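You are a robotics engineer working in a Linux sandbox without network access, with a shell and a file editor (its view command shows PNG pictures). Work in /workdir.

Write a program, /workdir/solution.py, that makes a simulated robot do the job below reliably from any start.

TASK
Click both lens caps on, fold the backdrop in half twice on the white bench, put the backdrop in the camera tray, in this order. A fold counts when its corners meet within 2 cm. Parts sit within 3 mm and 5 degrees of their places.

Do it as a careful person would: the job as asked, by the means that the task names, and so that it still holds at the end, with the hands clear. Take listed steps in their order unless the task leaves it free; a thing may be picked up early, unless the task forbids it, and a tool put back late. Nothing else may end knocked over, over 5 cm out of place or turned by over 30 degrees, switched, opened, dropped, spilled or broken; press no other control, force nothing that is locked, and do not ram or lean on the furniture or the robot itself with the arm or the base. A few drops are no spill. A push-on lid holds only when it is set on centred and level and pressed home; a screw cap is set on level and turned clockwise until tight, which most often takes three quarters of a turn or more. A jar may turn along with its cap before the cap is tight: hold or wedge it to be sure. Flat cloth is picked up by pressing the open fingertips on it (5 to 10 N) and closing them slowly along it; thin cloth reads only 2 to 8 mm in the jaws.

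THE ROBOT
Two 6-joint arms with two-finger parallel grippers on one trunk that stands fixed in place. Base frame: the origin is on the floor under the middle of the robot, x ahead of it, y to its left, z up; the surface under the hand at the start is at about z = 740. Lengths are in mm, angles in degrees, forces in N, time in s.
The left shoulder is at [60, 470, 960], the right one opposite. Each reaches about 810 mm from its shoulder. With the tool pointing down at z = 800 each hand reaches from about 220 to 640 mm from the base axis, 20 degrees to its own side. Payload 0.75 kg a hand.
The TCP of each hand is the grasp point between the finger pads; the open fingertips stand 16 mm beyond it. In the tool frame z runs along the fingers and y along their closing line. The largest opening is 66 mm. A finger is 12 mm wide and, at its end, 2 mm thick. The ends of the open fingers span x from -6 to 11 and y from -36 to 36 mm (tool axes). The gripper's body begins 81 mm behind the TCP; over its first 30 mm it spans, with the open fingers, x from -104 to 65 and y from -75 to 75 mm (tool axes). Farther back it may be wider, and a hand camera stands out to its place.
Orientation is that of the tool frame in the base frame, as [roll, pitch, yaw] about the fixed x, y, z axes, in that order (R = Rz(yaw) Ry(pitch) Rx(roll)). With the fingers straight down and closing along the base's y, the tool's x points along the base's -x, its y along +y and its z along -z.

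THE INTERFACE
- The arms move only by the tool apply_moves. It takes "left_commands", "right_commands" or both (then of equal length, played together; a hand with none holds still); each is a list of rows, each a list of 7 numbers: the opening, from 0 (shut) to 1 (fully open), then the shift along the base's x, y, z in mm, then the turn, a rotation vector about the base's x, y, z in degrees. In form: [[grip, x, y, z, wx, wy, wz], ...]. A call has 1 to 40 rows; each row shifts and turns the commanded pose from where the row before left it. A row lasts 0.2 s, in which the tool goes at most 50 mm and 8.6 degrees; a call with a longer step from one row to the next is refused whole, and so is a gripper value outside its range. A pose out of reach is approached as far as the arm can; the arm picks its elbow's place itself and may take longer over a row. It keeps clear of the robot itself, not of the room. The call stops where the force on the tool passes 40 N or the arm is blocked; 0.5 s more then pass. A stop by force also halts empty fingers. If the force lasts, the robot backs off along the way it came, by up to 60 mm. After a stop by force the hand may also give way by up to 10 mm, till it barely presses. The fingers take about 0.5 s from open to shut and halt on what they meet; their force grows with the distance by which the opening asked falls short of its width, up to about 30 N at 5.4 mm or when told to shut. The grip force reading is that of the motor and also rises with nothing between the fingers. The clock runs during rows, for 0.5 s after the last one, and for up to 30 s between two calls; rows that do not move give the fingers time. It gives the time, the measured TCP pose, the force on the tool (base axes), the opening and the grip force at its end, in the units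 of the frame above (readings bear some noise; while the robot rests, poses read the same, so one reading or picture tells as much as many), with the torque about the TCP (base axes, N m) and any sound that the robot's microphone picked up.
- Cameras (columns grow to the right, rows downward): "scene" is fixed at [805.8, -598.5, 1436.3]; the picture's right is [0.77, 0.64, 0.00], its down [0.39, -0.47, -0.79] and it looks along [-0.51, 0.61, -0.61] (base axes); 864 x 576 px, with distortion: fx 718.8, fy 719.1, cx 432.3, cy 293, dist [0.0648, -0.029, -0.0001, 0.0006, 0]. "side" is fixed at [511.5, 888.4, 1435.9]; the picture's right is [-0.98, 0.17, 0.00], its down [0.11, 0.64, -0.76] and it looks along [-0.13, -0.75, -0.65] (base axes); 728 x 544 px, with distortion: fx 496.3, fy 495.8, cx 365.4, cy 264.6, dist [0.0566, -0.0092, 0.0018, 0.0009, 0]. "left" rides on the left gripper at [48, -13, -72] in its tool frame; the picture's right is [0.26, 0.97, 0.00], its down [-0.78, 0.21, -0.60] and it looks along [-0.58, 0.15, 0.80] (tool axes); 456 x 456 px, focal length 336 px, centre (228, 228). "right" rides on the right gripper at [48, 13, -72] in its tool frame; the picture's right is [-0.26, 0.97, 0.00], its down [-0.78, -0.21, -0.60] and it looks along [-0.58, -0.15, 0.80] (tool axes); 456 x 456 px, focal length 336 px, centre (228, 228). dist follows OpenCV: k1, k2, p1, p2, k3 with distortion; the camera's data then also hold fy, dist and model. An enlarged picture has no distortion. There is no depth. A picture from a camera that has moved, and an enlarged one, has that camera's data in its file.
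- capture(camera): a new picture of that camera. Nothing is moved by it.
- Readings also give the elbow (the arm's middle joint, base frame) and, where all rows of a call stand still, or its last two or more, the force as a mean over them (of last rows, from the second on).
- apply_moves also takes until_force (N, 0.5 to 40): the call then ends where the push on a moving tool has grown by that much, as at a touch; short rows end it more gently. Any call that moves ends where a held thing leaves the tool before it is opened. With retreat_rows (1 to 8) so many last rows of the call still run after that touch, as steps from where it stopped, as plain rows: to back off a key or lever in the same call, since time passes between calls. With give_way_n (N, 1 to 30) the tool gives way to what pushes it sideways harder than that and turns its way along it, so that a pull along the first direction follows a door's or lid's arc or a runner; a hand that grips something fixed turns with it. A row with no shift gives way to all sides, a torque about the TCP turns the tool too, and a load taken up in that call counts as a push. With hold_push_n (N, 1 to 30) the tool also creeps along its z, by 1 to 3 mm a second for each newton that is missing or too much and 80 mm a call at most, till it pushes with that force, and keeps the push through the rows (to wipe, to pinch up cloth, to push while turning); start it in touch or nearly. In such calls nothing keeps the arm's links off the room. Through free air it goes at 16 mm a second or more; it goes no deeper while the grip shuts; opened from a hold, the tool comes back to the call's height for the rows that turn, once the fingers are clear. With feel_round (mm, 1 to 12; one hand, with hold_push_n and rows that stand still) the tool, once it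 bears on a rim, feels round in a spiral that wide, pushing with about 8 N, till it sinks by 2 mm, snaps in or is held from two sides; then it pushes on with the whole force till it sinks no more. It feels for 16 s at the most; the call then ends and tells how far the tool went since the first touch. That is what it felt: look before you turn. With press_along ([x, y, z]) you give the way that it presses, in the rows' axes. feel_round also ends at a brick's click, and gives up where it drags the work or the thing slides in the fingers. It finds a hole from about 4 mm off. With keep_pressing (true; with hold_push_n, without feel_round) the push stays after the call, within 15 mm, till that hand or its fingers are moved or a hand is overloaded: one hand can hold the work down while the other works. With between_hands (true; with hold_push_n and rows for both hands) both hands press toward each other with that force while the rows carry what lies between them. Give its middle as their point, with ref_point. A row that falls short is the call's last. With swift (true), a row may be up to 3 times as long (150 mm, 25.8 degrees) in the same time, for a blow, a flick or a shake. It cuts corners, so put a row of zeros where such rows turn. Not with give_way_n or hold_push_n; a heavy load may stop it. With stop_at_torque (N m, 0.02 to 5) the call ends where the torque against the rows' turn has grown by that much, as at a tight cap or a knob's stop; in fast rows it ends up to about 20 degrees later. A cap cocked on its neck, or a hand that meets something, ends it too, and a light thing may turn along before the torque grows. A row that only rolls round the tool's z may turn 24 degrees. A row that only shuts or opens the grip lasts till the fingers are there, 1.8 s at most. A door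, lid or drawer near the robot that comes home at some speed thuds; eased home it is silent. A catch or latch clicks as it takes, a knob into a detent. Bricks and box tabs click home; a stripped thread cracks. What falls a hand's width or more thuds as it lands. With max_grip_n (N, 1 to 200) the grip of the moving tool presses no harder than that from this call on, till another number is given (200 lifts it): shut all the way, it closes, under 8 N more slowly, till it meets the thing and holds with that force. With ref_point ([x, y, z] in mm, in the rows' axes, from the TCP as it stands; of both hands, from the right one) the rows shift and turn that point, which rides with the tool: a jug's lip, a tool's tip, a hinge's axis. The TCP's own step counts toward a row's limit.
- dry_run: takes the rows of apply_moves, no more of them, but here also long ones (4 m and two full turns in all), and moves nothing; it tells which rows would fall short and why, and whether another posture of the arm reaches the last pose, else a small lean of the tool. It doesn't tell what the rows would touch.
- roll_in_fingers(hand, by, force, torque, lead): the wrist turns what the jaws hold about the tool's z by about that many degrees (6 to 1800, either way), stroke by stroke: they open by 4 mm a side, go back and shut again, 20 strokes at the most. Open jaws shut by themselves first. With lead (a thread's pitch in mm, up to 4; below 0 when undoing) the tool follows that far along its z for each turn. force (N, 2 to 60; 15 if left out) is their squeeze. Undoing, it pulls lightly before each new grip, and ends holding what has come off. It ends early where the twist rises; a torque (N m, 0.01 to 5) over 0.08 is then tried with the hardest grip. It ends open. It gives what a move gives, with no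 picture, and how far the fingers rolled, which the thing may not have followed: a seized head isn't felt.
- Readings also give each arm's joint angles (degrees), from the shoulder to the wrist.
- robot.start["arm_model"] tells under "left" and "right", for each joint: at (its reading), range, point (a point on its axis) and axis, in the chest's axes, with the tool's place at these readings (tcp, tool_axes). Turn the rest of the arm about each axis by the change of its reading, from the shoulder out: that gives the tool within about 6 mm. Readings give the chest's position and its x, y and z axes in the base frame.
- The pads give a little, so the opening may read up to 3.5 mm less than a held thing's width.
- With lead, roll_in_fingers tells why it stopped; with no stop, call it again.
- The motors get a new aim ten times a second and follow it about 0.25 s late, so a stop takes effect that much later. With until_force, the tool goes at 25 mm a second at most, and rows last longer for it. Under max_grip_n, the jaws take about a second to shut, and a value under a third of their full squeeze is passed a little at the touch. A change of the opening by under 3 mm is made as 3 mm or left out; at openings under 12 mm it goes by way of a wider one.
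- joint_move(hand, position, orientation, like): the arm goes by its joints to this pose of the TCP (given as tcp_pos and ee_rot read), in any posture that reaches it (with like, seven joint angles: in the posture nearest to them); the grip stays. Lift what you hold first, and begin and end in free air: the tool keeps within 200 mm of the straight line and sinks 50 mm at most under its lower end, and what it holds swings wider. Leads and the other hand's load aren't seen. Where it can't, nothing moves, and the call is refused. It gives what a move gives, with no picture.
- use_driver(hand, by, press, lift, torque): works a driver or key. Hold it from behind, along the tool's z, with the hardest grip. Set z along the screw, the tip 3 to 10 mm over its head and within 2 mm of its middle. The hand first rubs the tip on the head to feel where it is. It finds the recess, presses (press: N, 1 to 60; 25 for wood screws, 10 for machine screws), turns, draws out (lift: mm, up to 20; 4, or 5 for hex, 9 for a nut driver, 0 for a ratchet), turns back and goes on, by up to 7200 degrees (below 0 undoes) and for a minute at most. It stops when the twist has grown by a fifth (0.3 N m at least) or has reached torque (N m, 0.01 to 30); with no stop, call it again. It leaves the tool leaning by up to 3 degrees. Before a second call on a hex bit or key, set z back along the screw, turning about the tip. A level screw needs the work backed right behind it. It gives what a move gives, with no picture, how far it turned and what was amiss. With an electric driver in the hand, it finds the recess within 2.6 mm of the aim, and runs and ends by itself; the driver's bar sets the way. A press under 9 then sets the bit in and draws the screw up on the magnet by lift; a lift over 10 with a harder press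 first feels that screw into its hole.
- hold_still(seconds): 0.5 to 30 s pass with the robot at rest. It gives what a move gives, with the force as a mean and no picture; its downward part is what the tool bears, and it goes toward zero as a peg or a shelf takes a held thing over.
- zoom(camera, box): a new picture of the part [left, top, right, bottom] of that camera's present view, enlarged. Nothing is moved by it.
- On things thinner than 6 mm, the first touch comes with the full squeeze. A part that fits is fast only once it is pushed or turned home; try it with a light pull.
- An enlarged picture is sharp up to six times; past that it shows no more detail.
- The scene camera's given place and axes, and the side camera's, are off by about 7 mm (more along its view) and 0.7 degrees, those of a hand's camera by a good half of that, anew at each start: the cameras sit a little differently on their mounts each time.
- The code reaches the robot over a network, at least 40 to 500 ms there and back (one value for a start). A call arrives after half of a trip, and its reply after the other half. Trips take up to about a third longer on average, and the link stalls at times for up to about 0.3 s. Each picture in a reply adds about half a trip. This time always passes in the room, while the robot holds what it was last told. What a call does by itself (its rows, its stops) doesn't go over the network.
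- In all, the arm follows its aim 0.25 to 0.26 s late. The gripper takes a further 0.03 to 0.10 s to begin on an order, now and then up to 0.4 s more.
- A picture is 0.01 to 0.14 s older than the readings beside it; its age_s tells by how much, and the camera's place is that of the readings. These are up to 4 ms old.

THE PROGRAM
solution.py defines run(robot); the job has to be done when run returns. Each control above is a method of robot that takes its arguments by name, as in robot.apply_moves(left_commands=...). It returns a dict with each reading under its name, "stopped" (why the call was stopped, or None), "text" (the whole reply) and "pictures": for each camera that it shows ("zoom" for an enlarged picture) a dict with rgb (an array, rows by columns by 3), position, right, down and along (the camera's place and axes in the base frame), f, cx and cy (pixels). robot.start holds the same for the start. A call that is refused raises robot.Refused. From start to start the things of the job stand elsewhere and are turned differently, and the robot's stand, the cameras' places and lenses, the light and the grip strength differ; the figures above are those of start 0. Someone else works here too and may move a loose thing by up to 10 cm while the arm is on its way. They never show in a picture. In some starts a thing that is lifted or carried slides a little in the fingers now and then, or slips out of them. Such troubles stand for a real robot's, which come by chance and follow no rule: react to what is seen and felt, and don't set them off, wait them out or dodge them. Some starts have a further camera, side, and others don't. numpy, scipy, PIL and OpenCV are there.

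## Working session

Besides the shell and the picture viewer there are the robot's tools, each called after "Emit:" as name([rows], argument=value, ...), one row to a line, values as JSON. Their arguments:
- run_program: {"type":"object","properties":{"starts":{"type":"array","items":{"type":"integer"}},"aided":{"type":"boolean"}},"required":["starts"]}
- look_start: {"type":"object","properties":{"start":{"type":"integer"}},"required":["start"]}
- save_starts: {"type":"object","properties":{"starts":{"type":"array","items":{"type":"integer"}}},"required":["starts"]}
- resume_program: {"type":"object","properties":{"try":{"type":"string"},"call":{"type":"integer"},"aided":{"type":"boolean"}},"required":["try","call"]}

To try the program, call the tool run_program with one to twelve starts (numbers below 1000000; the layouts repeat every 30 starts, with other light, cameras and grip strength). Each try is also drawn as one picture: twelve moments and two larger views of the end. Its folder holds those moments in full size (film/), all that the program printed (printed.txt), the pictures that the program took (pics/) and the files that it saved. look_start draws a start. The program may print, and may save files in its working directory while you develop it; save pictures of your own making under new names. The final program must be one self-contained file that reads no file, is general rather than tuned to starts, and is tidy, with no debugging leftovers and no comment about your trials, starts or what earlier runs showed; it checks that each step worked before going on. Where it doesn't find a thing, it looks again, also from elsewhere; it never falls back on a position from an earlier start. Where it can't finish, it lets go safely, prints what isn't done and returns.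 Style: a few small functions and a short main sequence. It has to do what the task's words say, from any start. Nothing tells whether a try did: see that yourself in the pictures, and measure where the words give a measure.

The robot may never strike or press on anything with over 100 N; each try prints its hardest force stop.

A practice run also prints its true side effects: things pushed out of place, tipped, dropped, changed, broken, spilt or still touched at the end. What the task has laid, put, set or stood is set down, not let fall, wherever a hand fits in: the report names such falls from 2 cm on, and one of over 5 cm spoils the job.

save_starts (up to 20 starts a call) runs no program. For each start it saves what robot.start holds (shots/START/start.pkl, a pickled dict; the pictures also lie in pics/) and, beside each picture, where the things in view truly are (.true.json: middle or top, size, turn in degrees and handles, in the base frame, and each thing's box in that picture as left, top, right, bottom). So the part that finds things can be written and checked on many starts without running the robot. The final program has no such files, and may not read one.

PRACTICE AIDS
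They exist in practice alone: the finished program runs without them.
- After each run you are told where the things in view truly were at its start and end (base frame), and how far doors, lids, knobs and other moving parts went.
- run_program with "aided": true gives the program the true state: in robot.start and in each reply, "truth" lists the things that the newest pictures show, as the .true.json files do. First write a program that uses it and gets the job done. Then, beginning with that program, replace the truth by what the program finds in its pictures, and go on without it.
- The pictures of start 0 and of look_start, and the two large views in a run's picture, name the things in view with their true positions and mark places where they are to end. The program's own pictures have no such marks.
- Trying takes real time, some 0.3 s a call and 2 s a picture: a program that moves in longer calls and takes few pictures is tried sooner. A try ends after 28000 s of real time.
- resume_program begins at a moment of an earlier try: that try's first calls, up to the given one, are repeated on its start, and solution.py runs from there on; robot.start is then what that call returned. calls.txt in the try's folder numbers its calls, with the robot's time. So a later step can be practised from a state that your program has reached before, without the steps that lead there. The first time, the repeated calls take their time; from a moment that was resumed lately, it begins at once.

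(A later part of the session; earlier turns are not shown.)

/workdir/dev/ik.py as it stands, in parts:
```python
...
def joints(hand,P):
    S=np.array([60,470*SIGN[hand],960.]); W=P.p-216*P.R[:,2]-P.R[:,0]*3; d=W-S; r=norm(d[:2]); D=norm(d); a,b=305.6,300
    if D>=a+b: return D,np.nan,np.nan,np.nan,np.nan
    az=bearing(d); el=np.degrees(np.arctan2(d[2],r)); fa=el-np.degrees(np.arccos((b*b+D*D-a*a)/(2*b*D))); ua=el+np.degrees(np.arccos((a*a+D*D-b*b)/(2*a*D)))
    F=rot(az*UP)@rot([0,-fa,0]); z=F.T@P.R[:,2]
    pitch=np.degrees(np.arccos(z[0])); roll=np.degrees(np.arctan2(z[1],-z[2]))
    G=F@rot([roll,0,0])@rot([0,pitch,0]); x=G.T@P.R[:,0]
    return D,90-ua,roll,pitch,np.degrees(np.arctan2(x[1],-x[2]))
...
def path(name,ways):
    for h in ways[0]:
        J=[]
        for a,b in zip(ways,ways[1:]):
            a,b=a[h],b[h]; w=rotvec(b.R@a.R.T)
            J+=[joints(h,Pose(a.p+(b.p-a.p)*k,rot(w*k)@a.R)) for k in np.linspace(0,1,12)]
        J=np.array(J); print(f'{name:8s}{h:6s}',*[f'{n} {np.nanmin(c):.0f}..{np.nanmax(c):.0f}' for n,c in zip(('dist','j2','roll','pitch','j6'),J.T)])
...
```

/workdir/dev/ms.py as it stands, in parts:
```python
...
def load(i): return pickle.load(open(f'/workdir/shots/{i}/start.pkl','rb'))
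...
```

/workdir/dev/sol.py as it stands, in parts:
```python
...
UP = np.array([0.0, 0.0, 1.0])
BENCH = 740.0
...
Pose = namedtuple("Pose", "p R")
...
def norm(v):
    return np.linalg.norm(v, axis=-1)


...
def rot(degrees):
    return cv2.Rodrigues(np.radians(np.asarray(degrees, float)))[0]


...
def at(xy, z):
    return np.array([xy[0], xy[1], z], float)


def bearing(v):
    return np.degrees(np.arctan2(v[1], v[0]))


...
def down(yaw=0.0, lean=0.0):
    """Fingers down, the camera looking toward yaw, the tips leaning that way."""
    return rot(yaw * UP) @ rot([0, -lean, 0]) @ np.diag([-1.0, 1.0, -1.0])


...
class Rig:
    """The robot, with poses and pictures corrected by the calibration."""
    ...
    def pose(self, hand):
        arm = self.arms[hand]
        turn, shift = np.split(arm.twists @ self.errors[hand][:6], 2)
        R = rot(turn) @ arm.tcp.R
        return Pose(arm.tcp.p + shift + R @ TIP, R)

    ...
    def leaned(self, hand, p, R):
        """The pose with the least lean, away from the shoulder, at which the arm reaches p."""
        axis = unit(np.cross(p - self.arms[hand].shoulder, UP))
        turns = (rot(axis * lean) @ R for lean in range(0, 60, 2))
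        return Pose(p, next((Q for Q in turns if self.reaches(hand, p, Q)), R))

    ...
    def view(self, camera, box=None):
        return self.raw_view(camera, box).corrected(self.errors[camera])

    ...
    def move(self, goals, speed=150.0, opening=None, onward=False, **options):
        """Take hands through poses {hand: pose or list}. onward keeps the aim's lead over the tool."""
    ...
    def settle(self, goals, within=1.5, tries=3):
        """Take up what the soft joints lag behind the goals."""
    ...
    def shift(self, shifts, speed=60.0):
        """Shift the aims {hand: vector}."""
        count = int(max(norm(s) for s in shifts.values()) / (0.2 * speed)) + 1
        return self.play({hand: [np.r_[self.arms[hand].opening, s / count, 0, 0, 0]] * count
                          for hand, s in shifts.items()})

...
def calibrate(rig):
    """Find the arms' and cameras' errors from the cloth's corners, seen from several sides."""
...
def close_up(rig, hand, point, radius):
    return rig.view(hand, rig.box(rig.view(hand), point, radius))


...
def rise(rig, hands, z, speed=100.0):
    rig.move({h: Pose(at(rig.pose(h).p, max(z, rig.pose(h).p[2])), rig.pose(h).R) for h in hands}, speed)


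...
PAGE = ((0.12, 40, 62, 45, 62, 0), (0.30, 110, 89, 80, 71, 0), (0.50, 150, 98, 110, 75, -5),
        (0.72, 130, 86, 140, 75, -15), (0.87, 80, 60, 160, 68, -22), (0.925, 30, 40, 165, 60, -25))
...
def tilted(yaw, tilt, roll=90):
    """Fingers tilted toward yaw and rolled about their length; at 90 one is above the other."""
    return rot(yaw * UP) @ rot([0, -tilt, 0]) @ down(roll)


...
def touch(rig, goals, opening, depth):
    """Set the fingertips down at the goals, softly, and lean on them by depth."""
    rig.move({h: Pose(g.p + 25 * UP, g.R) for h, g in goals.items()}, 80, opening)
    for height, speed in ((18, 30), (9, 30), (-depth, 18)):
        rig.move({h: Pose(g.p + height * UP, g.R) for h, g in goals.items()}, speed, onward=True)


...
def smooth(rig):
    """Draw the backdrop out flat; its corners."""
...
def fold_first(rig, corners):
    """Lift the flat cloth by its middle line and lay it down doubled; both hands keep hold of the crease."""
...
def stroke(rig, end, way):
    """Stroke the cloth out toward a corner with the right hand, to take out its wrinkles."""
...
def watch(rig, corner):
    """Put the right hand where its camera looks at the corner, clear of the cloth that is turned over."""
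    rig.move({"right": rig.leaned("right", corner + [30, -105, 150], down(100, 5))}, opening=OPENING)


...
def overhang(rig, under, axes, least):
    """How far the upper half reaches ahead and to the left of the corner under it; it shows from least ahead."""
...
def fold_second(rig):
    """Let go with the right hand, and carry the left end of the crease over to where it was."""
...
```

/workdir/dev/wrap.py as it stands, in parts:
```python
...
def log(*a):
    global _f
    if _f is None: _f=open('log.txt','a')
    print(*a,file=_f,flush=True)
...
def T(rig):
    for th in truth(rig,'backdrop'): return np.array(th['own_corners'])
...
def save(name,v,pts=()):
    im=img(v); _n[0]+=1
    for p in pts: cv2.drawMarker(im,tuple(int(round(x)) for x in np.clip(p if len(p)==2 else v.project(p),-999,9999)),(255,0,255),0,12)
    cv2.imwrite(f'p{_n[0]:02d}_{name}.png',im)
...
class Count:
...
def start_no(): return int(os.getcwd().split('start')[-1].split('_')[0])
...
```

View /workdir/m.png

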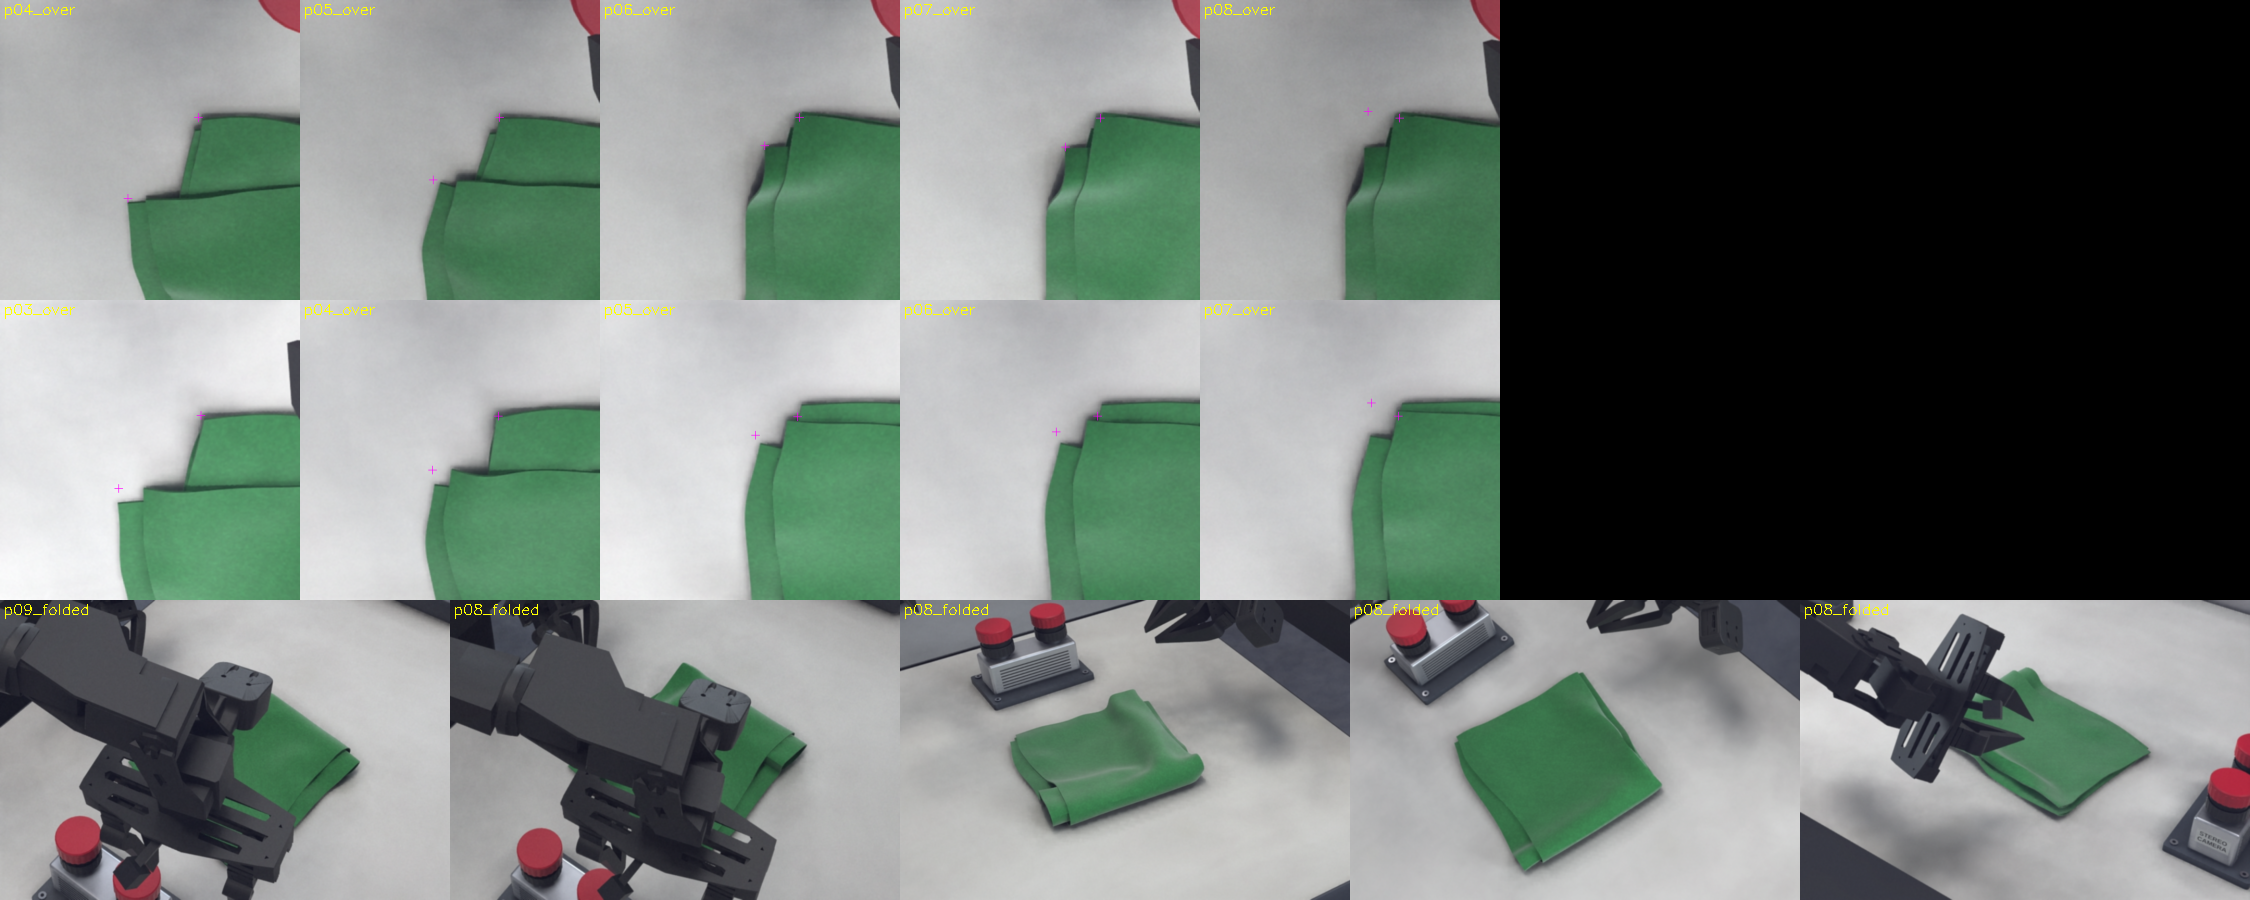

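```bash
cd /workdir; cat > dev/abs.py <<'E'
import sys,glob,re,ast,numpy as np
t=np.radians(-6); R=np.array([[np.cos(t),-np.sin(t)],[np.sin(t),np.cos(t)]])
for d in sorted(glob.glob(f'/workdir/runs/{sys.argv[1]}_start*'),key=lambda s:int(s.split('start')[-1])):
    out=[];ref=None
    for l in open(d+'/log.txt'):
        m=re.match(r'REP (\w+) (\d+) (\[\[.*\]\]) at (.*)',l)
        if m and m[1] not in('scooped','end') and int(m[2])<200:
            c=np.array(ast.literal_eval(m[3])); a=np.array(ast.literal_eval(m[4]))[:2]@R
            c=c-c[2]+a
            if ref is None: ref=(c[1]+c[2])/2
            c=(c-ref).round().astype(int)
            out.append(f"{m[1][:3]}{m[2]} {c[0][0]},{c[0][1]}|{c[3][0]},{c[3][1]} lo {c[2][0]},{c[2][1]}|{c[1][0]},{c[1][1]};")
    print(d.split('start')[-1],*out)
E
python3 dev/abs.py 060; sed -n '/^def stroke/,/^def packet_corners/p' dev/sol.py | grep -n 'BENCH + 34' 
```

```text
60 pre55 22,33|32,43 lo 0,-2|0,2; str48 24,27|30,37 lo 3,-2|1,2; mat16 -2,-8|8,4 lo 3,-4|1,2; fol14 -1,-6|8,4 lo 3,-4|1,2;
66 pre52 29,32|33,38 lo 0,-2|0,2; str38 26,21|30,25 lo 3,-1|3,3; mat12 1,-7|6,-2 lo 3,-2|3,4; fol13 1,-8|6,-2 lo 3,-2|3,4;
75 pre69 26,52|35,56 lo -1,-3|1,3; str49 22,27|30,34 lo 4,-8|8,0; mat25 4,-11|18,9 lo 3,-10|7,-2; fol26 5,-11|18,10 lo 3,-10|7,-2;
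77 pre65 31,42|41,49 lo 0,-2|0,2; str40 26,19|34,26 lo 8,-3|8,3; mat14 5,-10|14,-1 lo 8,-3|8,3; fol14 5,-10|14,-1 lo 8,-3|8,3;
78 pre55 23,34|34,39 lo -1,-3|1,3; str43 28,25|32,27 lo 3,-5|3,3; mat13 1,-10|7,-4 lo 2,-5|2,3; fol13 1,-10|7,-4 lo 3,-5|3,3;
89 pre74 39,49|47,55 lo 0,-2|0,2; str42 33,27|37,30 lo 9,-1|9,3; mat12 6,-6|15,1 lo 5,-5|9,3; fol12 6,-6|15,1 lo 5,-5|9,3;
90 pre65 22,40|34,51 lo -2,-3|2,3; str40 22,26|27,36 lo 11,-1|13,7; mat19 7,-12|16,5 lo 10,-4|12,4; fol19 7,-12|16,5 lo 10,-3|12,5;
91 pre57 23,34|35,40 lo -2,-4|2,4; str38 20,18|27,24 lo 4,-6|6,2; mat19 -4,-14|5,-6 lo 3,-8|5,2; fol19 -4,-15|5,-7 lo 3,-7|5,1;
92 pre65 35,43|42,49 lo 1,-2|-1,2; str45 29,25|34,30 lo 7,-5|5,1; mat12 4,-10|13,-2 lo 6,-6|6,0; fol12 4,-10|13,-2 lo 6,-6|6,0;
93 pre64 24,41|36,51 lo 0,-2|0,2; str52 26,31|34,42 lo 7,-2|5,2; mat22 7,-5|19,9 lo 5,-8|7,0; fol22 7,-5|19,9 lo 5,-8|7,0;
94 pre58 24,34|36,43 lo 0,-2|0,2; str41 26,23|34,31 lo 10,-2|10,4; mat15 6,-11|18,-2 lo 10,-3|8,3; fol15 6,-11|18,-2 lo 10,-3|10,3;
95 pre62 32,40|41,45 lo 3,-1|-3,1; str40 29,22|35,27 lo 8,-1|4,3; mat13 2,-11|11,-3 lo 6,-5|4,1; fol13 2,-10|12,-3 lo 6,-5|4,1;
44:    rig.move({"left": Pose(at(p, BENCH + 34), R)}, 40, onward=True)
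50:            goal = {"left": Pose(at(p + axes @ gap - 0.65 * gap[0] * left, BENCH + 34), R)}
```

```bash
cd /workdir; cat dev/ik.py | head -70; ls shots 2>/dev/null | head -3; grep -h matched runs/060_start*/log.txt | grep ' l p' | cut -c18-80 | tr '\n' ' '
```

```text
from core import *
def joints(hand,P):
    S=np.array([60,470*SIGN[hand],960.]); W=P.p-216*P.R[:,2]-P.R[:,0]*3; d=W-S; r=norm(d[:2]); D=norm(d); a,b=305.6,300
    if D>=a+b: return D,np.nan,np.nan,np.nan,np.nan
    az=bearing(d); el=np.degrees(np.arctan2(d[2],r)); fa=el-np.degrees(np.arccos((b*b+D*D-a*a)/(2*b*D))); ua=el+np.degrees(np.arccos((a*a+D*D-b*b)/(2*a*D)))
    F=rot(az*UP)@rot([0,-fa,0]); z=F.T@P.R[:,2]
    pitch=np.degrees(np.arccos(z[0])); roll=np.degrees(np.arctan2(z[1],-z[2]))
    G=F@rot([roll,0,0])@rot([0,pitch,0]); x=G.T@P.R[:,0]
    return D,90-ua,roll,pitch,np.degrees(np.arctan2(x[1],-x[2]))
class Fake:
    leaned=Rig.leaned
    def __init__(s):
        s.arms={h:type('A',(),dict(shoulder=np.array([60,470*SIGN[h],960.])))for h in HANDS}
def path(name,ways):
    for h in ways[0]:
        J=[]
        for a,b in zip(ways,ways[1:]):
            a,b=a[h],b[h]; w=rotvec(b.R@a.R.T)
            J+=[joints(h,Pose(a.p+(b.p-a.p)*k,rot(w*k)@a.R)) for k in np.linspace(0,1,12)]
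        J=np.array(J); print(f'{name:8s}{h:6s}',*[f'{n} {np.nanmin(c):.0f}..{np.nanmax(c):.0f}' for n,c in zip(('dist','j2','roll','pitch','j6'),J.T)])
if __name__=='__main__':
    rig=Fake(); print(np.round(joints('left',Pose(np.array([324,136,995.]),down()))))
    def L(xl,xr,z,tl,tr,yc=58,w=190):
        turn=-np.degrees(np.arcsin((xl-xr)/2/w)); R=rot(turn*UP); c=np.array([(xl+xr)/2,yc,740+z])
        return {h:rig.leaned(h,c+R@[0,SIGN[h]*w,0],R@rot([0,-t,0])@down(-90*SIGN[h])) for h,t in zip(HANDS,(tl,tr))}
    path('018',[L(400,400,190,0,0),L(570,570,185,27,15),L(480,480,120,55,30),L(400,400,45,55,30),L(370,370,35,55,30),L(310,310,15,0,0)])
    path('new',[L(420,420,190,0,0),L(660,650,170,40,25),L(600,590,135,50,30),L(490,480,45,55,30),L(460,440,35,55,30),L(445,400,25,10,10),L(440,305,15,0,0)])
    def Q(x,y,z,yaw=-90,w=70,leans=(27,-5)):
        return {h:rig.leaned(h,np.array([x,y,BENCH+z])-SIGN[h]*w*heading(yaw),down(yaw,lean)) for h,lean in zip(HANDS,leans)}
    path('lift',[Q(378,-135,0,-21),Q(380,-125,80,-21),Q(410,-30,380,-21),Q(380,30,380,-55),Q(300,45,375)])
    path('lay',[Q(300,45,375),Q(330,45,310),Q(530,45,150),Q(500,45,135),Q(410,45,70),Q(340,45,30)])
0
1
10
l p[ 426.2 -138.2  775.6] lag[ -0.8   9.8 -19. ] F[  3.9 -10.6  l p[ 429.1 -136.4  776.1] lag[ -2.3   7.  -31.1] F[  6.9 -15.3  l p[ 433.3 -150.7  760.8] lag[ -2.7   4.8 -26.9] F[  6.4 -17.4  l p[ 433.9 -133.5  773.7] lag[ -1.3  10.1 -34.5] F[  6.9 -17.5  l p[ 429.1 -141.3  772.7] lag[ -0.3   7.8 -27.8] F[  6.  -16.3  l p[ 424.6 -141.9  776.1] lag[ -4.4   9.7 -32.5] F[ 3.4 -8.8 -5 l p[ 437.5 -157.4  775. ] lag[ 0.9  6.8 -6.7] F[-5.2 16.8  5.4] l p[ 429.3 -143.9  781.3] lag[ -3.5   7.3 -20.4] F[-2.8  8.6  1 l p[ 429.1 -140.4  774.7] lag[ 0.5  1.7 -4.8] F[ 2.9 -5.   0. ] l p[ 429.6 -146.6  773.2] lag[-2.7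  7.2 -0.2] F[-6.1 15.4  6.2] l p[ 433.1 -142.5  773.7] lag[-1.   1.2  3. ] F[ 1.3 -3.4  1.8] l p[ 428.4 -138.   776.1] lag[ -1.    8.9 -27.6] F[  7.1 -14.4  
```

```bash
cd /workdir/dev; python3 - <<'E'
import pickle,numpy as np,glob
from ik import joints
import sol
from sol import tilted,Pose
st=pickle.load(open('/workdir/shots/0/start.pkl','rb')); m=st['arm_model']['left']
print(m['range'],m['at'])
for p in ([433,-157,788],[450,-160,780],[450,-175,780],[425,-165,800]):
  print(p)
  for tilt in (50,60,68):
    print('  tilt',tilt,*[f"yaw{yaw}:{np.round(joints('left',Pose(np.array(p,float),tilted(yaw,tilt,-90-165)))).astype(float).round().tolist()}".replace('.0','').replace(' ','') for yaw in (-31,-38,-45)])
E
```

```text
[[-175.0, 175.0], [-104.0, 70.0], [0.0, 0.0], [2.0, 178.0], [-175.0, 175.0], [-105.0, 126.0], [-175.0, 175.0]] [51.35, 14.3, 0.0, 80.53, -0.02, 86.03, 51.24]
[433, -157, 788]
  tilt 50 yaw-31:[588,80,46,38,-169] yaw-38:[578,76,44,30,-163] yaw-45:[570,74,38,23,-153]
  tilt 60 yaw-31:[573,78,74,33,164] yaw-38:[561,75,80,24,161] yaw-45:[553,73,89,16,156]
  tilt 68 yaw-31:[567,79,94,35,143] yaw-38:[554,76,107,28,134] yaw-45:[544,74,125,22,121]
[450, -160, 780]
  tilt 50 yaw-31:[598,85,42,40,-163] yaw-38:[588,80,40,31,-157] yaw-45:[581,78,33,24,-146]
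  tilt 60 yaw-31:[584,82,70,32,169] yaw-38:[572,78,76,24,167] yaw-45:[564,76,82,15,165]
  tilt 68 yaw-31:[577,82,92,33,147] yaw-38:[565,79,105,26,138] yaw-45:[556,77,123,20,124]
[450, -175, 780]
  tilt 50 yaw-31:[612,nan,nan,nan,nan] yaw-38:[602,88,34,38,-151] yaw-45:[595,83,28,29,-141]
  tilt 60 yaw-31:[597,88,61,36,179] yaw-38:[586,82,66,26,177] yaw-45:[577,80,69,17,178]
  tilt 68 yaw-31:[591,87,84,34,157] yaw-38:[578,83,96,26,147] yaw-45:[569,80,112,19,134]
[425, -165, 800]
  tilt 50 yaw-31:[592,80,44,41,-167] yaw-38:[581,76,43,32,-162] yaw-45:[573,74,37,25,-152]
  tilt 60 yaw-31:[577,78,70,34,167] yaw-38:[564,74,76,26,165] yaw-45:[555,72,83,17,163]
  tilt 68 yaw-31:[569,78,91,36,147] yaw-38:[556,75,103,28,138] yaw-45:[546,73,119,22,126]
```

```bash
cd /workdir
cat > dev/exp5.py <<'E'
from wrap import *
def experiment(rig,under,axes,variant):
    ahead,left,_=axes.T
    def rel(tag):
        c=T(rig); r=((c-(c[1]+c[2])/2)@axes)[:,:2]
        log('REL',tag,int(max(norm(a-b) for a in c for b in c).round()),r[0].round().astype(int).tolist(),(r[3]-r[0]).round().astype(int).tolist(),'lo',(((c[1]+c[2])/2-under)@axes)[:2].round().astype(int).tolist(),'h',((rig.pose('left').p-under)@axes).round().astype(int).tolist())
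        return r[0],r[3],(r[0]+r[3])/2
    def hand(d,z=34,turn=0):
        p,R=rig.pose('left'); goal={'left':Pose(at(p+axes@np.r_[d,0],BENCH+z),rot(turn*UP)@R)}
        rig.move(goal,40,onward=True); rig.settle(goal,within=3,tries=1)
    def look(tag):
        save(tag,close_up(rig,'right',under+axes@[10,30,0],70))
    rel('P')
    sol.stroke(rig, under + axes @ (sol.overhang(rig, under, axes, 7) + [-11, 32, 0]), ahead)
    watch(rig,under); c0,c3,mid=rel('S')
    if variant=='push':
        hand([0,0],turn=-6); c0,c3,mid=rel('up')
        hand([0,-12-mid[1]]); c0,c3,mid=rel('push'); look('push')
    else:
        bias=(rig.view('right') and 0)
        spot=under+axes@[max(c0[0]-6,12),c0[1]+20,0]; dy=-10-mid[1]
        g=rig.leaned('right',at(spot,BENCH+2),down(90+bearing(ahead)))
        rig.move({'right':Pose(g.p+60*UP,g.R)},opening=0); sol.touch(rig,{'right':g},0,3); rel('touch')
        rig.shift({'right':(dy-4)*left,'left':0.5*dy*left},40); rise(rig,['right'],BENCH+80)
        watch(rig,under); rel('drag'); look('drag')
        hand([0,0]); c0,c3,mid=rel('up')
    for share in (0.6,1):
        gap=share*(np.array([1,-2.5])-mid); hand([gap[0],gap[1]-0.65*gap[0]]); c0,c3,mid=rel('pull')
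    look('end')
E
cat > solution.py <<'E'
import sys; sys.path.insert(0,'/workdir/dev')
from exp5 import *
def run(robot):
    variant=('push','drag')[start_no()%2]
    if variant=='drag': sol.PAGE=sol.PAGE[:-1]+((0.925,40,40,165,60,-25),)
    sol.match_corners=lambda rig,under,axes: experiment(rig,under,axes,variant)
    rig=G['rig']=Rig(Count(robot)); sol.calibrate(rig)
    try: sol.fold_first(rig,sol.smooth(rig)); sol.fold_second(rig)
    except Trouble as e: log('TROUBLE',e)
E
```

```text
(no output)
```

Emit:
run_program(starts=[60,75,90,93,94,91,58,55,66,77,56,51], aided=true)

```text
start 60: the program ran to its end; ended at 132 s after 92 calls; force stops 0; side effects: backdrop is still touched; picture: runs/061_start60/film.png
truly, at the start (base frame, mm): lens cap middle [328.0, -154.0, 747.0], turned -96.0 degrees; lens cap middle [311.0, -340.0, 747.0], turned -103.0 degrees; backdrop middle [495.0, 29.0, 751.0], its own corners [[350.0, 154.0, 741.0], [403.0, -125.0, 741.0], [639.0, -96.0, 741.0], [592.0, 188.0, 741.0]], 53% lying open; white bench top [595.0, 470.0, 740.0], turned -90.0 degrees; backdrop tray top [465.0, 405.0, 744.0], turned -90.0 degrees
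truly, at the end (base frame, mm): lens cap middle [275.0, -185.0, 747.0], turned -53.0 degrees; lens cap middle [311.0, -340.0, 747.0], turned -103.0 degrees; backdrop middle [489.0, 40.0, 744.0], its own corners [[580.0, 223.0, 741.0], [550.0, -150.0, 749.0], [548.0, -164.0, 753.0], [586.0, 215.0, 743.0]], 48% lying open; white bench top [595.0, 470.0, 740.0], turned -90.0 degrees; backdrop tray top [465.0, 405.0, 744.0], turned -90.0 degrees; camera tray middle [465.0, 405.0, 757.0], turned -90.0 degrees; stack tube middle [525.0, 610.0, 790.0], turned -90.0 degrees; test slug middle [395.0, 640.0, 752.0], turned -90.0 degrees

start 75: the program ran to its end; ended at 204 s after 124 calls; force stops 0; side effects: none; picture: runs/061_start75/film.png
truly, at the start (base frame, mm): lens cap middle [468.0, -151.0, 747.0], turned -68.0 degrees; lens cap middle [386.0, -282.0, 747.0], turned -95.0 degrees; backdrop middle [495.0, 29.0, 751.0], its own corners [[350.0, 154.0, 741.0], [403.0, -125.0, 741.0], [639.0, -96.0, 741.0], [592.0, 188.0, 741.0]], 53% lying open; white bench top [595.0, 470.0, 740.0], turned -90.0 degrees; backdrop tray top [465.0, 405.0, 744.0], turned -90.0 degrees; camera tray middle [465.0, 405.0, 757.0], turned -90.0 degrees
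truly, at the end (base frame, mm): lens cap middle [435.0, -208.0, 747.0], turned 18.0 degrees; lens cap middle [386.0, -282.0, 747.0], turned -95.0 degrees; backdrop middle [489.0, -112.0, 746.0], its own corners [[530.0, -224.0, 746.0], [542.0, -222.0, 743.0], [533.0, -229.0, 743.0], [538.0, -221.0, 744.0]], 26% lying open; white bench top [595.0, 470.0, 740.0], turned -90.0 degrees; backdrop tray top [465.0, 405.0, 744.0], turned -90.0 degrees; filter bowl middle [575.0, -630.0, 790.0], turned -90.0 degrees; baffle nut middle [555.0, -720.0, 748.0], turned -90.0 degrees

start 90: the program ran to its end; ended at 132 s after 92 calls; force stops 0; side effects: backdrop is still touched; picture: runs/061_start90/film.png
truly, at the start (base frame, mm): lens cap middle [328.0, -154.0, 747.0], turned -96.0 degrees; lens cap middle [311.0, -340.0, 747.0], turned -103.0 degrees; backdrop middle [495.0, 29.0, 751.0], its own corners [[350.0, 154.0, 741.0], [403.0, -125.0, 741.0], [639.0, -96.0, 741.0], [592.0, 188.0, 741.0]], 53% lying open; white bench top [595.0, 470.0, 740.0], turned -90.0 degrees; backdrop tray top [465.0, 405.0, 744.0], turned -90.0 degrees; camera tray middle [465.0, 405.0, 757.0], turned -90.0 degrees
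truly, at the end (base frame, mm): lens cap middle [275.0, -184.0, 747.0], turned -58.0 degrees; lens cap middle [311.0, -340.0, 747.0], turned -103.0 degrees; backdrop middle [488.0, 33.0, 744.0], its own corners [[581.0, 218.0, 741.0], [549.0, -156.0, 749.0], [542.0, -175.0, 747.0], [586.0, 203.0, 743.0]], 48% lying open; white bench top [595.0, 470.0, 740.0], turned -90.0 degrees; backdrop tray top [465.0, 405.0, 744.0], turned -90.0 degrees; camera tray middle [465.0, 405.0, 757.0], turned -90.0 degrees; stack tube middle [525.0, 610.0, 790.0], turned -90.0 degrees; test slug middle [395.0, 640.0, 752.0], turned -90.0 degrees

start 93: the program ran to its end; ended at 151 s after 124 calls; force stops 0; side effects: none; picture: runs/061_start93/film.png
truly, at the start (base frame, mm): lens cap middle [406.0, -155.0, 747.0], turned -75.0 degrees; lens cap middle [300.0, -248.0, 747.0], turned -113.0 degrees; backdrop middle [495.0, 29.0, 751.0], its own corners [[350.0, 154.0, 741.0], [403.0, -125.0, 741.0], [639.0, -96.0, 741.0], [592.0, 188.0, 741.0]], 53% lying open; white bench top [595.0, 470.0, 740.0], turned -90.0 degrees; backdrop tray top [465.0, 405.0, 744.0], turned -90.0 degrees
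truly, at the end (base frame, mm): lens cap middle [383.0, -193.0, 747.0], turned -16.0 degrees; lens cap middle [300.0, -248.0, 747.0], turned -113.0 degrees; backdrop middle [486.0, -85.0, 745.0], its own corners [[518.0, -204.0, 744.0], [533.0, -194.0, 743.0], [527.0, -202.0, 744.0], [524.0, -202.0, 744.0]], 27% lying open; white bench top [595.0, 470.0, 740.0], turned -90.0 degrees; backdrop tray top [465.0, 405.0, 744.0], turned -90.0 degrees; filter bowl middle [575.0, -630.0, 790.0], turned -90.0 degrees

start 94: the program ran to its end; ended at 129 s after 97 calls; force stops 0; side effects: none; picture: runs/061_start94/film.png
truly, at the start (base frame, mm): lens cap middle [350.0, -252.0, 747.0], turned -69.0 degrees; lens cap middle [290.0, -349.0, 747.0], turned -94.0 degrees; backdrop middle [495.0, 29.0, 751.0], its own corners [[350.0, 154.0, 741.0], [403.0, -125.0, 741.0], [639.0, -96.0, 741.0], [592.0, 188.0, 741.0]], 53% lying open; white bench top [595.0, 470.0, 740.0], turned -90.0 degrees; backdrop tray top [465.0, 405.0, 744.0], turned -90.0 degrees
truly, at the end (base frame, mm): lens cap middle [350.0, -252.0, 747.0], turned -69.0 degrees; lens cap middle [290.0, -349.0, 747.0], turned -94.0 degrees; backdrop middle [494.0, -75.0, 745.0], its own corners [[548.0, -190.0, 744.0], [553.0, -170.0, 741.0], [553.0, -179.0, 742.0], [556.0, -186.0, 744.0]], 27% lying open; white bench top [595.0, 470.0, 740.0], turned -90.0 degrees; backdrop tray top [465.0, 405.0, 744.0], turned -90.0 degrees; filter bowl middle [575.0, -630.0, 790.0], turned -90.0 degrees

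start 91: the program ran to its end; ended at 130 s after 103 calls; force stops 0; side effects: none; picture: runs/061_start91/film.png
truly, at the start (base frame, mm): lens cap middle [291.0, -140.0, 747.0], turned -85.0 degrees; lens cap middle [406.0, -206.0, 747.0], turned -119.0 degrees; backdrop middle [495.0, 29.0, 751.0], its own corners [[350.0, 154.0, 741.0], [403.0, -125.0, 741.0], [639.0, -96.0, 741.0], [592.0, 188.0, 741.0]], 53% lying open; white bench top [595.0, 470.0, 740.0], turned -90.0 degrees; backdrop tray top [465.0, 405.0, 744.0], turned -90.0 degrees; camera tray middle [465.0, 405.0, 757.0], turned -90.0 degrees
truly, at the end (base frame, mm): lens cap middle [263.0, -146.0, 747.0], turned -105.0 degrees; lens cap middle [406.0, -206.0, 747.0], turned -119.0 degrees; backdrop middle [498.0, -94.0, 746.0], its own corners [[540.0, -209.0, 745.0], [551.0, -201.0, 743.0], [546.0, -208.0, 743.0], [547.0, -204.0, 745.0]], 27% lying open; white bench top [595.0, 470.0, 740.0], turned -90.0 degrees; backdrop tray top [465.0, 405.0, 744.0], turned -90.0 degrees; filter bowl middle [575.0, -630.0, 790.0], turned -90.0 degrees

start 58: the program ran to its end; ended at 146 s after 96 calls; force stops 0; side effects: none; picture: runs/061_start58/film.png
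truly, at the start (base frame, mm): lens cap middle [503.0, -205.0, 747.0], turned -91.0 degrees; lens cap middle [356.0, -198.0, 747.0], turned -123.0 degrees; backdrop middle [495.0, 29.0, 751.0], its own corners [[350.0, 154.0, 741.0], [403.0, -125.0, 741.0], [639.0, -96.0, 741.0], [592.0, 188.0, 741.0]], 53% lying open; white bench top [595.0, 470.0, 740.0], turned -90.0 degrees; backdrop tray top [465.0, 405.0, 744.0], turned -90.0 degrees
truly, at the end (base frame, mm): lens cap middle [503.0, -205.0, 747.0], turned -91.0 degrees; lens cap middle [354.0, -203.0, 747.0], turned -115.0 degrees; backdrop middle [490.0, -83.0, 745.0], its own corners [[543.0, -195.0, 743.0], [549.0, -180.0, 741.0], [549.0, -190.0, 742.0], [553.0, -189.0, 743.0]], 27% lying open; white bench top [595.0, 470.0, 740.0], turned -90.0 degrees; backdrop tray top [465.0, 405.0, 744.0], turned -90.0 degrees; filter bowl middle [575.0, -630.0, 790.0], turned -90.0 degrees

start 55: the program ran to its end; ended at 139 s after 104 calls; force stops 0; side effects: none; picture: runs/061_start55/film.png
truly, at the start (base frame, mm): lens cap middle [425.0, -196.0, 747.0], turned -76.0 degrees; lens cap middle [329.0, -273.0, 747.0], turned -108.0 degrees; backdrop middle [495.0, 29.0, 751.0], its own corners [[350.0, 154.0, 741.0], [403.0, -125.0, 741.0], [639.0, -96.0, 741.0], [592.0, 188.0, 741.0]], 53% lying open; white bench top [595.0, 470.0, 740.0], turned -90.0 degrees; backdrop tray top [465.0, 405.0, 744.0], turned -90.0 degrees; camera tray middle [465.0, 405.0, 757.0], turned -90.0 degrees
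truly, at the end (base frame, mm): lens cap middle [422.0, -200.0, 747.0], turned -70.0 degrees; lens cap middle [329.0, -273.0, 747.0], turned -108.0 degrees; backdrop middle [497.0, -99.0, 747.0], its own corners [[534.0, -216.0, 746.0], [546.0, -209.0, 742.0], [546.0, -215.0, 744.0], [547.0, -207.0, 745.0]], 27% lying open; white bench top [595.0, 470.0, 740.0], turned -90.0 degrees; backdrop tray top [465.0, 405.0, 744.0], turned -90.0 degrees; filter bowl middle [575.0, -630.0, 790.0], turned -90.0 degrees

start 66: the program ran to its end; ended at 138 s after 96 calls; force stops 0; side effects: none; picture: runs/061_start66/film.png
truly, at the start (base frame, mm): lens cap middle [403.0, -166.0, 747.0], turned -87.0 degrees; lens cap middle [341.0, -209.0, 747.0], turned -88.0 degrees; backdrop middle [495.0, 29.0, 751.0], its own corners [[350.0, 154.0, 741.0], [403.0, -125.0, 741.0], [639.0, -96.0, 741.0], [592.0, 188.0, 741.0]], 53% lying open; white bench top [595.0, 470.0, 740.0], turned -90.0 degrees; backdrop tray top [465.0, 405.0, 744.0], turned -90.0 degrees; camera tray middle [465.0, 405.0, 757.0], turned -90.0 degrees
truly, at the end (base frame, mm): lens cap middle [385.0, -192.0, 747.0], turned -37.0 degrees; lens cap middle [341.0, -209.0, 747.0], turned -88.0 degrees; backdrop middle [490.0, -70.0, 745.0], its own corners [[539.0, -185.0, 745.0], [549.0, -166.0, 741.0], [550.0, -176.0, 742.0], [549.0, -180.0, 744.0]], 27% lying open; white bench top [595.0, 470.0, 740.0], turned -90.0 degrees; backdrop tray top [465.0, 405.0, 744.0], turned -90.0 degrees; filter bowl middle [575.0, -630.0, 790.0], turned -90.0 degrees

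start 77: the program ran to its end; ended at 144 s after 103 calls; force stops 0; side effects: none; picture: runs/061_start77/film.png
truly, at the start (base frame, mm): lens cap middle [319.0, -245.0, 747.0], turned -89.0 degrees; lens cap middle [333.0, -362.0, 747.0], turned -90.0 degrees; backdrop middle [495.0, 29.0, 751.0], its own corners [[350.0, 154.0, 741.0], [403.0, -125.0, 741.0], [639.0, -96.0, 741.0], [592.0, 188.0, 741.0]], 53% lying open; white bench top [595.0, 470.0, 740.0], turned -90.0 degrees; backdrop tray top [465.0, 405.0, 744.0], turned -90.0 degrees; camera tray middle [465.0, 405.0, 757.0], turned -90.0 degrees
truly, at the end (base frame, mm): lens cap middle [319.0, -245.0, 747.0], turned -89.0 degrees; lens cap middle [333.0, -362.0, 747.0], turned -90.0 degrees; backdrop middle [495.0, -82.0, 746.0], its own corners [[527.0, -201.0, 745.0], [543.0, -190.0, 742.0], [541.0, -195.0, 743.0], [535.0, -199.0, 744.0]], 27% lying open; white bench top [595.0, 470.0, 740.0], turned -90.0 degrees; backdrop tray top [465.0, 405.0, 744.0], turned -90.0 degrees

start 56: the program ran to its end; ended at 150 s after 96 calls; force stops 0; side effects: none; picture: runs/061_start56/film.png
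truly, at the start (base frame, mm): lens cap middle [374.0, -193.0, 747.0], turned -104.0 degrees; lens cap middle [318.0, -276.0, 747.0], turned -72.0 degrees; backdrop middle [495.0, 29.0, 751.0], its own corners [[350.0, 154.0, 741.0], [403.0, -125.0, 741.0], [639.0, -96.0, 741.0], [592.0, 188.0, 741.0]], 53% lying open; white bench top [595.0, 470.0, 740.0], turned -90.0 degrees; backdrop tray top [465.0, 405.0, 744.0], turned -90.0 degrees; camera tray middle [465.0, 405.0, 757.0], turned -90.0 degrees
truly, at the end (base frame, mm): lens cap middle [372.0, -197.0, 747.0], turned -97.0 degrees; lens cap middle [318.0, -276.0, 747.0], turned -72.0 degrees; backdrop middle [502.0, -76.0, 746.0], its own corners [[556.0, -189.0, 743.0], [565.0, -170.0, 741.0], [564.0, -177.0, 742.0], [571.0, -181.0, 744.0]], 27% lying open; white bench top [595.0, 470.0, 740.0], turned -90.0 degrees; backdrop tray top [465.0, 405.0, 744.0], turned -90.0 degrees; filter bowl middle [575.0, -630.0, 790.0], turned -90.0 degrees

start 51: the program ran to its end; ended at 137 s after 102 calls; force stops 0; side effects: none; picture: runs/061_start51/film.png
truly, at the start (base frame, mm): lens cap middle [489.0, -148.0, 747.0], turned -97.0 degrees; lens cap middle [358.0, -327.0, 747.0], turned -76.0 degrees; backdrop middle [495.0, 29.0, 751.0], its own corners [[350.0, 154.0, 741.0], [403.0, -125.0, 741.0], [639.0, -96.0, 741.0], [592.0, 188.0, 741.0]], 53% lying open; white bench top [595.0, 470.0, 740.0], turned -90.0 degrees; backdrop tray top [465.0, 405.0, 744.0], turned -90.0 degrees; camera tray middle [465.0, 405.0, 757.0], turned -90.0 degrees
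truly, at the end (base frame, mm): lens cap middle [471.0, -185.0, 747.0], turned -33.0 degrees; lens cap middle [358.0, -327.0, 747.0], turned -76.0 degrees; backdrop middle [490.0, -73.0, 745.0], its own corners [[529.0, -188.0, 745.0], [538.0, -181.0, 741.0], [537.0, -187.0, 742.0], [536.0, -187.0, 744.0]], 27% lying open; white bench top [595.0, 470.0, 740.0], turned -90.0 degrees; backdrop tray top [465.0, 405.0, 744.0], turned -90.0 degrees; filter bowl middle [575.0, -630.0, 790.0], turned -90.0 degrees
```

```bash
cd /workdir && grep -E '^(REL|TROUBLE)' runs/061*/log.txt | cut -c1-200 | sed 's/runs\/061_//; s/\/log.txt//' | head -100
```

```text
start51:REL P 66 [32, 39] [12, 9] lo [0, 7] h [-100, 33, 28]
start51:REL S 60 [37, 34] [5, 8] lo [1, 7] h [-100, 31, 30]
start51:REL touch 59 [36, 33] [6, 9] lo [1, 7] h [-100, 31, 30]
start51:REL drag 50 [42, 7] [6, 6] lo [-11, -12] h [-101, 6, 36]
start51:REL up 50 [42, 7] [6, 6] lo [-11, -12] h [-101, 6, 33]
start51:REL pull 30 [21, 4] [7, 3] lo [-12, -12] h [-131, 17, 21]
start51:REL pull 12 [-8, -5] [7, 2] lo [-12, -12] h [-153, 25, 34]
start55:REL P 70 [27, 41] [14, 13] lo [5, 2] h [-101, 33, 26]
start55:REL S 60 [26, 35] [9, 12] lo [10, 4] h [-102, 31, 27]
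start55:REL touch 60 [28, 37] [6, 10] lo [11, 4] h [-102, 31, 28]
start55:REL drag 59 [33, 27] [10, 10] lo [-3, -40] h [-103, 5, 37]
start55:REL up 59 [34, 27] [9, 10] lo [-3, -40] h [-103, 5, 36]
start55:REL pull 38 [16, 14] [11, 11] lo [-3, -40] h [-127, 3, 18]
start55:REL pull 16 [-11, -5] [12, 10] lo [-3, -41] h [-147, -6, 31]
start56:REL P 55 [17, 35] [11, 9] lo [4, 2] h [-116, 32, 18]
start56:REL S 42 [13, 25] [8, 9] lo [10, 1] h [-115, 32, 20]
start56:REL up 38 [7, 19] [10, 11] lo [10, 1] h [-116, 32, 32]
start56:REL push 26 [-1, -23] [14, 17] lo [10, -2] h [-115, -4, 33]
start56:REL pull 25 [-3, -21] [16, 14] lo [10, -1] h [-120, 7, 20]
start56:REL pull 22 [-7, -16] [14, 10] lo [10, -1] h [-124, 21, 34]
start58:REL P 54 [27, 32] [10, 5] lo [1, -2] h [-112, 32, 18]
start58:REL S 45 [26, 24] [5, 6] lo [4, -2] h [-113, 33, 18]
start58:REL up 41 [20, 19] [8, 8] lo [4, -2] h [-114, 33, 30]
start58:REL push 24 [10, -8] [13, 14] lo [3, -11] h [-112, -2, 34]
start58:REL pull 24 [9, -8] [13, 13] lo [2, -12] h [-124, 5, 23]
start58:REL pull 18 [-5, -12] [10, 8] lo [2, -12] h [-138, 13, 34]
start60:TROUBLE the corners of the first fold do not meet
start66:REL P 54 [26, 29] [11, 7] lo [-3, 1] h [-111, 31, 21]
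start66:REL S 43 [24, 22] [6, 7] lo [1, 2] h [-112, 30, 21]
start66:REL up 37 [20, 17] [7, 7] lo [1, 2] h [-112, 30, 32]
start66:REL push 31 [10, -24] [12, 13] lo [1, -1] h [-112, -2, 32]
start66:REL pull 26 [7, -19] [11, 8] lo [0, 0] h [-123, 16, 20]
start66:REL pull 22 [-10, -15] [10, 6] lo [0, 0] h [-134, 34, 34]
start75:REL P 71 [26, 47] [11, 7] lo [-1, -3] h [-101, 35, 29]
start75:REL S 60 [23, 42] [5, 5] lo [10, 2] h [-100, 34, 29]
start75:REL touch 59 [22, 42] [6, 5] lo [12, 3] h [-101, 33, 30]
start75:REL drag 60 [33, 33] [7, 5] lo [-6, -51] h [-100, 8, 36]
start75:REL up 60 [33, 33] [7, 5] lo [-6, -51] h [-101, 9, 33]
start75:REL pull 39 [18, 20] [6, 5] lo [-6, -51] h [-122, 1, 25]
start75:REL pull 11 [-7, 2] [7, 4] lo [-6, -51] h [-142, -10, 29]
start77:REL P 68 [38, 37] [11, 8] lo [4, -3] h [-99, 32, 18]
start77:REL S 61 [40, 34] [5, 6] lo [5, -4] h [-101, 32, 18]
start77:REL touch 62 [41, 35] [5, 6] lo [5, -4] h [-102, 31, 19]
start77:REL drag 50 [41, 6] [8, 5] lo [-3, -21] h [-99, 7, 33]
start77:REL up 50 [41, 6] [8, 5] lo [-3, -21] h [-100, 7, 32]
start77:REL pull 28 [18, 6] [8, 3] lo [-5, -22] h [-130, 19, 19]
start77:REL pull 19 [-13, -10] [9, 3] lo [-5, -22] h [-151, 22, 32]
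start90:TROUBLE the corners of the first fold do not meet
start91:REL P 64 [32, 40] [8, 6] lo [2, 0] h [-102, 34, 27]
start91:REL S 52 [30, 29] [5, 5] lo [7, 2] h [-102, 35, 25]
start91:REL touch 55 [30, 34] [5, 5] lo [11, 3] h [-103, 34, 25]
start91:REL drag 50 [33, 23] [5, 5] lo [1, -31] h [-102, 12, 35]
start91:REL up 49 [33, 23] [5, 5] lo [1, -30] h [-103, 13, 33]
start91:REL pull 26 [12, 11] [5, 5] lo [0, -31] h [-128, 13, 19]
start91:REL pull 13 [-7, -5] [5, 6] lo [-1, -31] h [-143, 6, 31]
start93:REL P 65 [36, 39] [8, 6] lo [-4, -7] h [-100, 31, 28]
start93:REL S 58 [38, 32] [5, 5] lo [-2, -9] h [-100, 30, 28]
start93:REL touch 61 [40, 35] [3, 5] lo [-2, -9] h [-100, 30, 29]
start93:REL drag 51 [42, 8] [6, 4] lo [-12, -28] h [-99, 6, 38]
start93:REL up 51 [42, 8] [6, 4] lo [-12, -28] h [-100, 7, 31]
start93:REL pull 31 [20, 5] [6, 3] lo [-16, -29] h [-131, 16, 18]
start93:REL pull 18 [-11, -7] [6, 3] lo [-16, -29] h [-152, 20, 33]
start94:REL P 56 [27, 33] [10, 6] lo [-2, 1] h [-113, 34, 20]
start94:REL S 49 [28, 28] [5, 6] lo [1, -3] h [-113, 34, 21]
start94:REL up 42 [23, 22] [6, 6] lo [1, -3] h [-114, 34, 30]
start94:REL push 30 [9, -23] [12, 13] lo [0, -5] h [-113, -3, 32]
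start94:REL pull 25 [8, -19] [11, 8] lo [0, -4] h [-124, 11, 23]
start94:REL pull 22 [-7, -16] [9, 5] lo [0, -4] h [-137, 32, 33]
```

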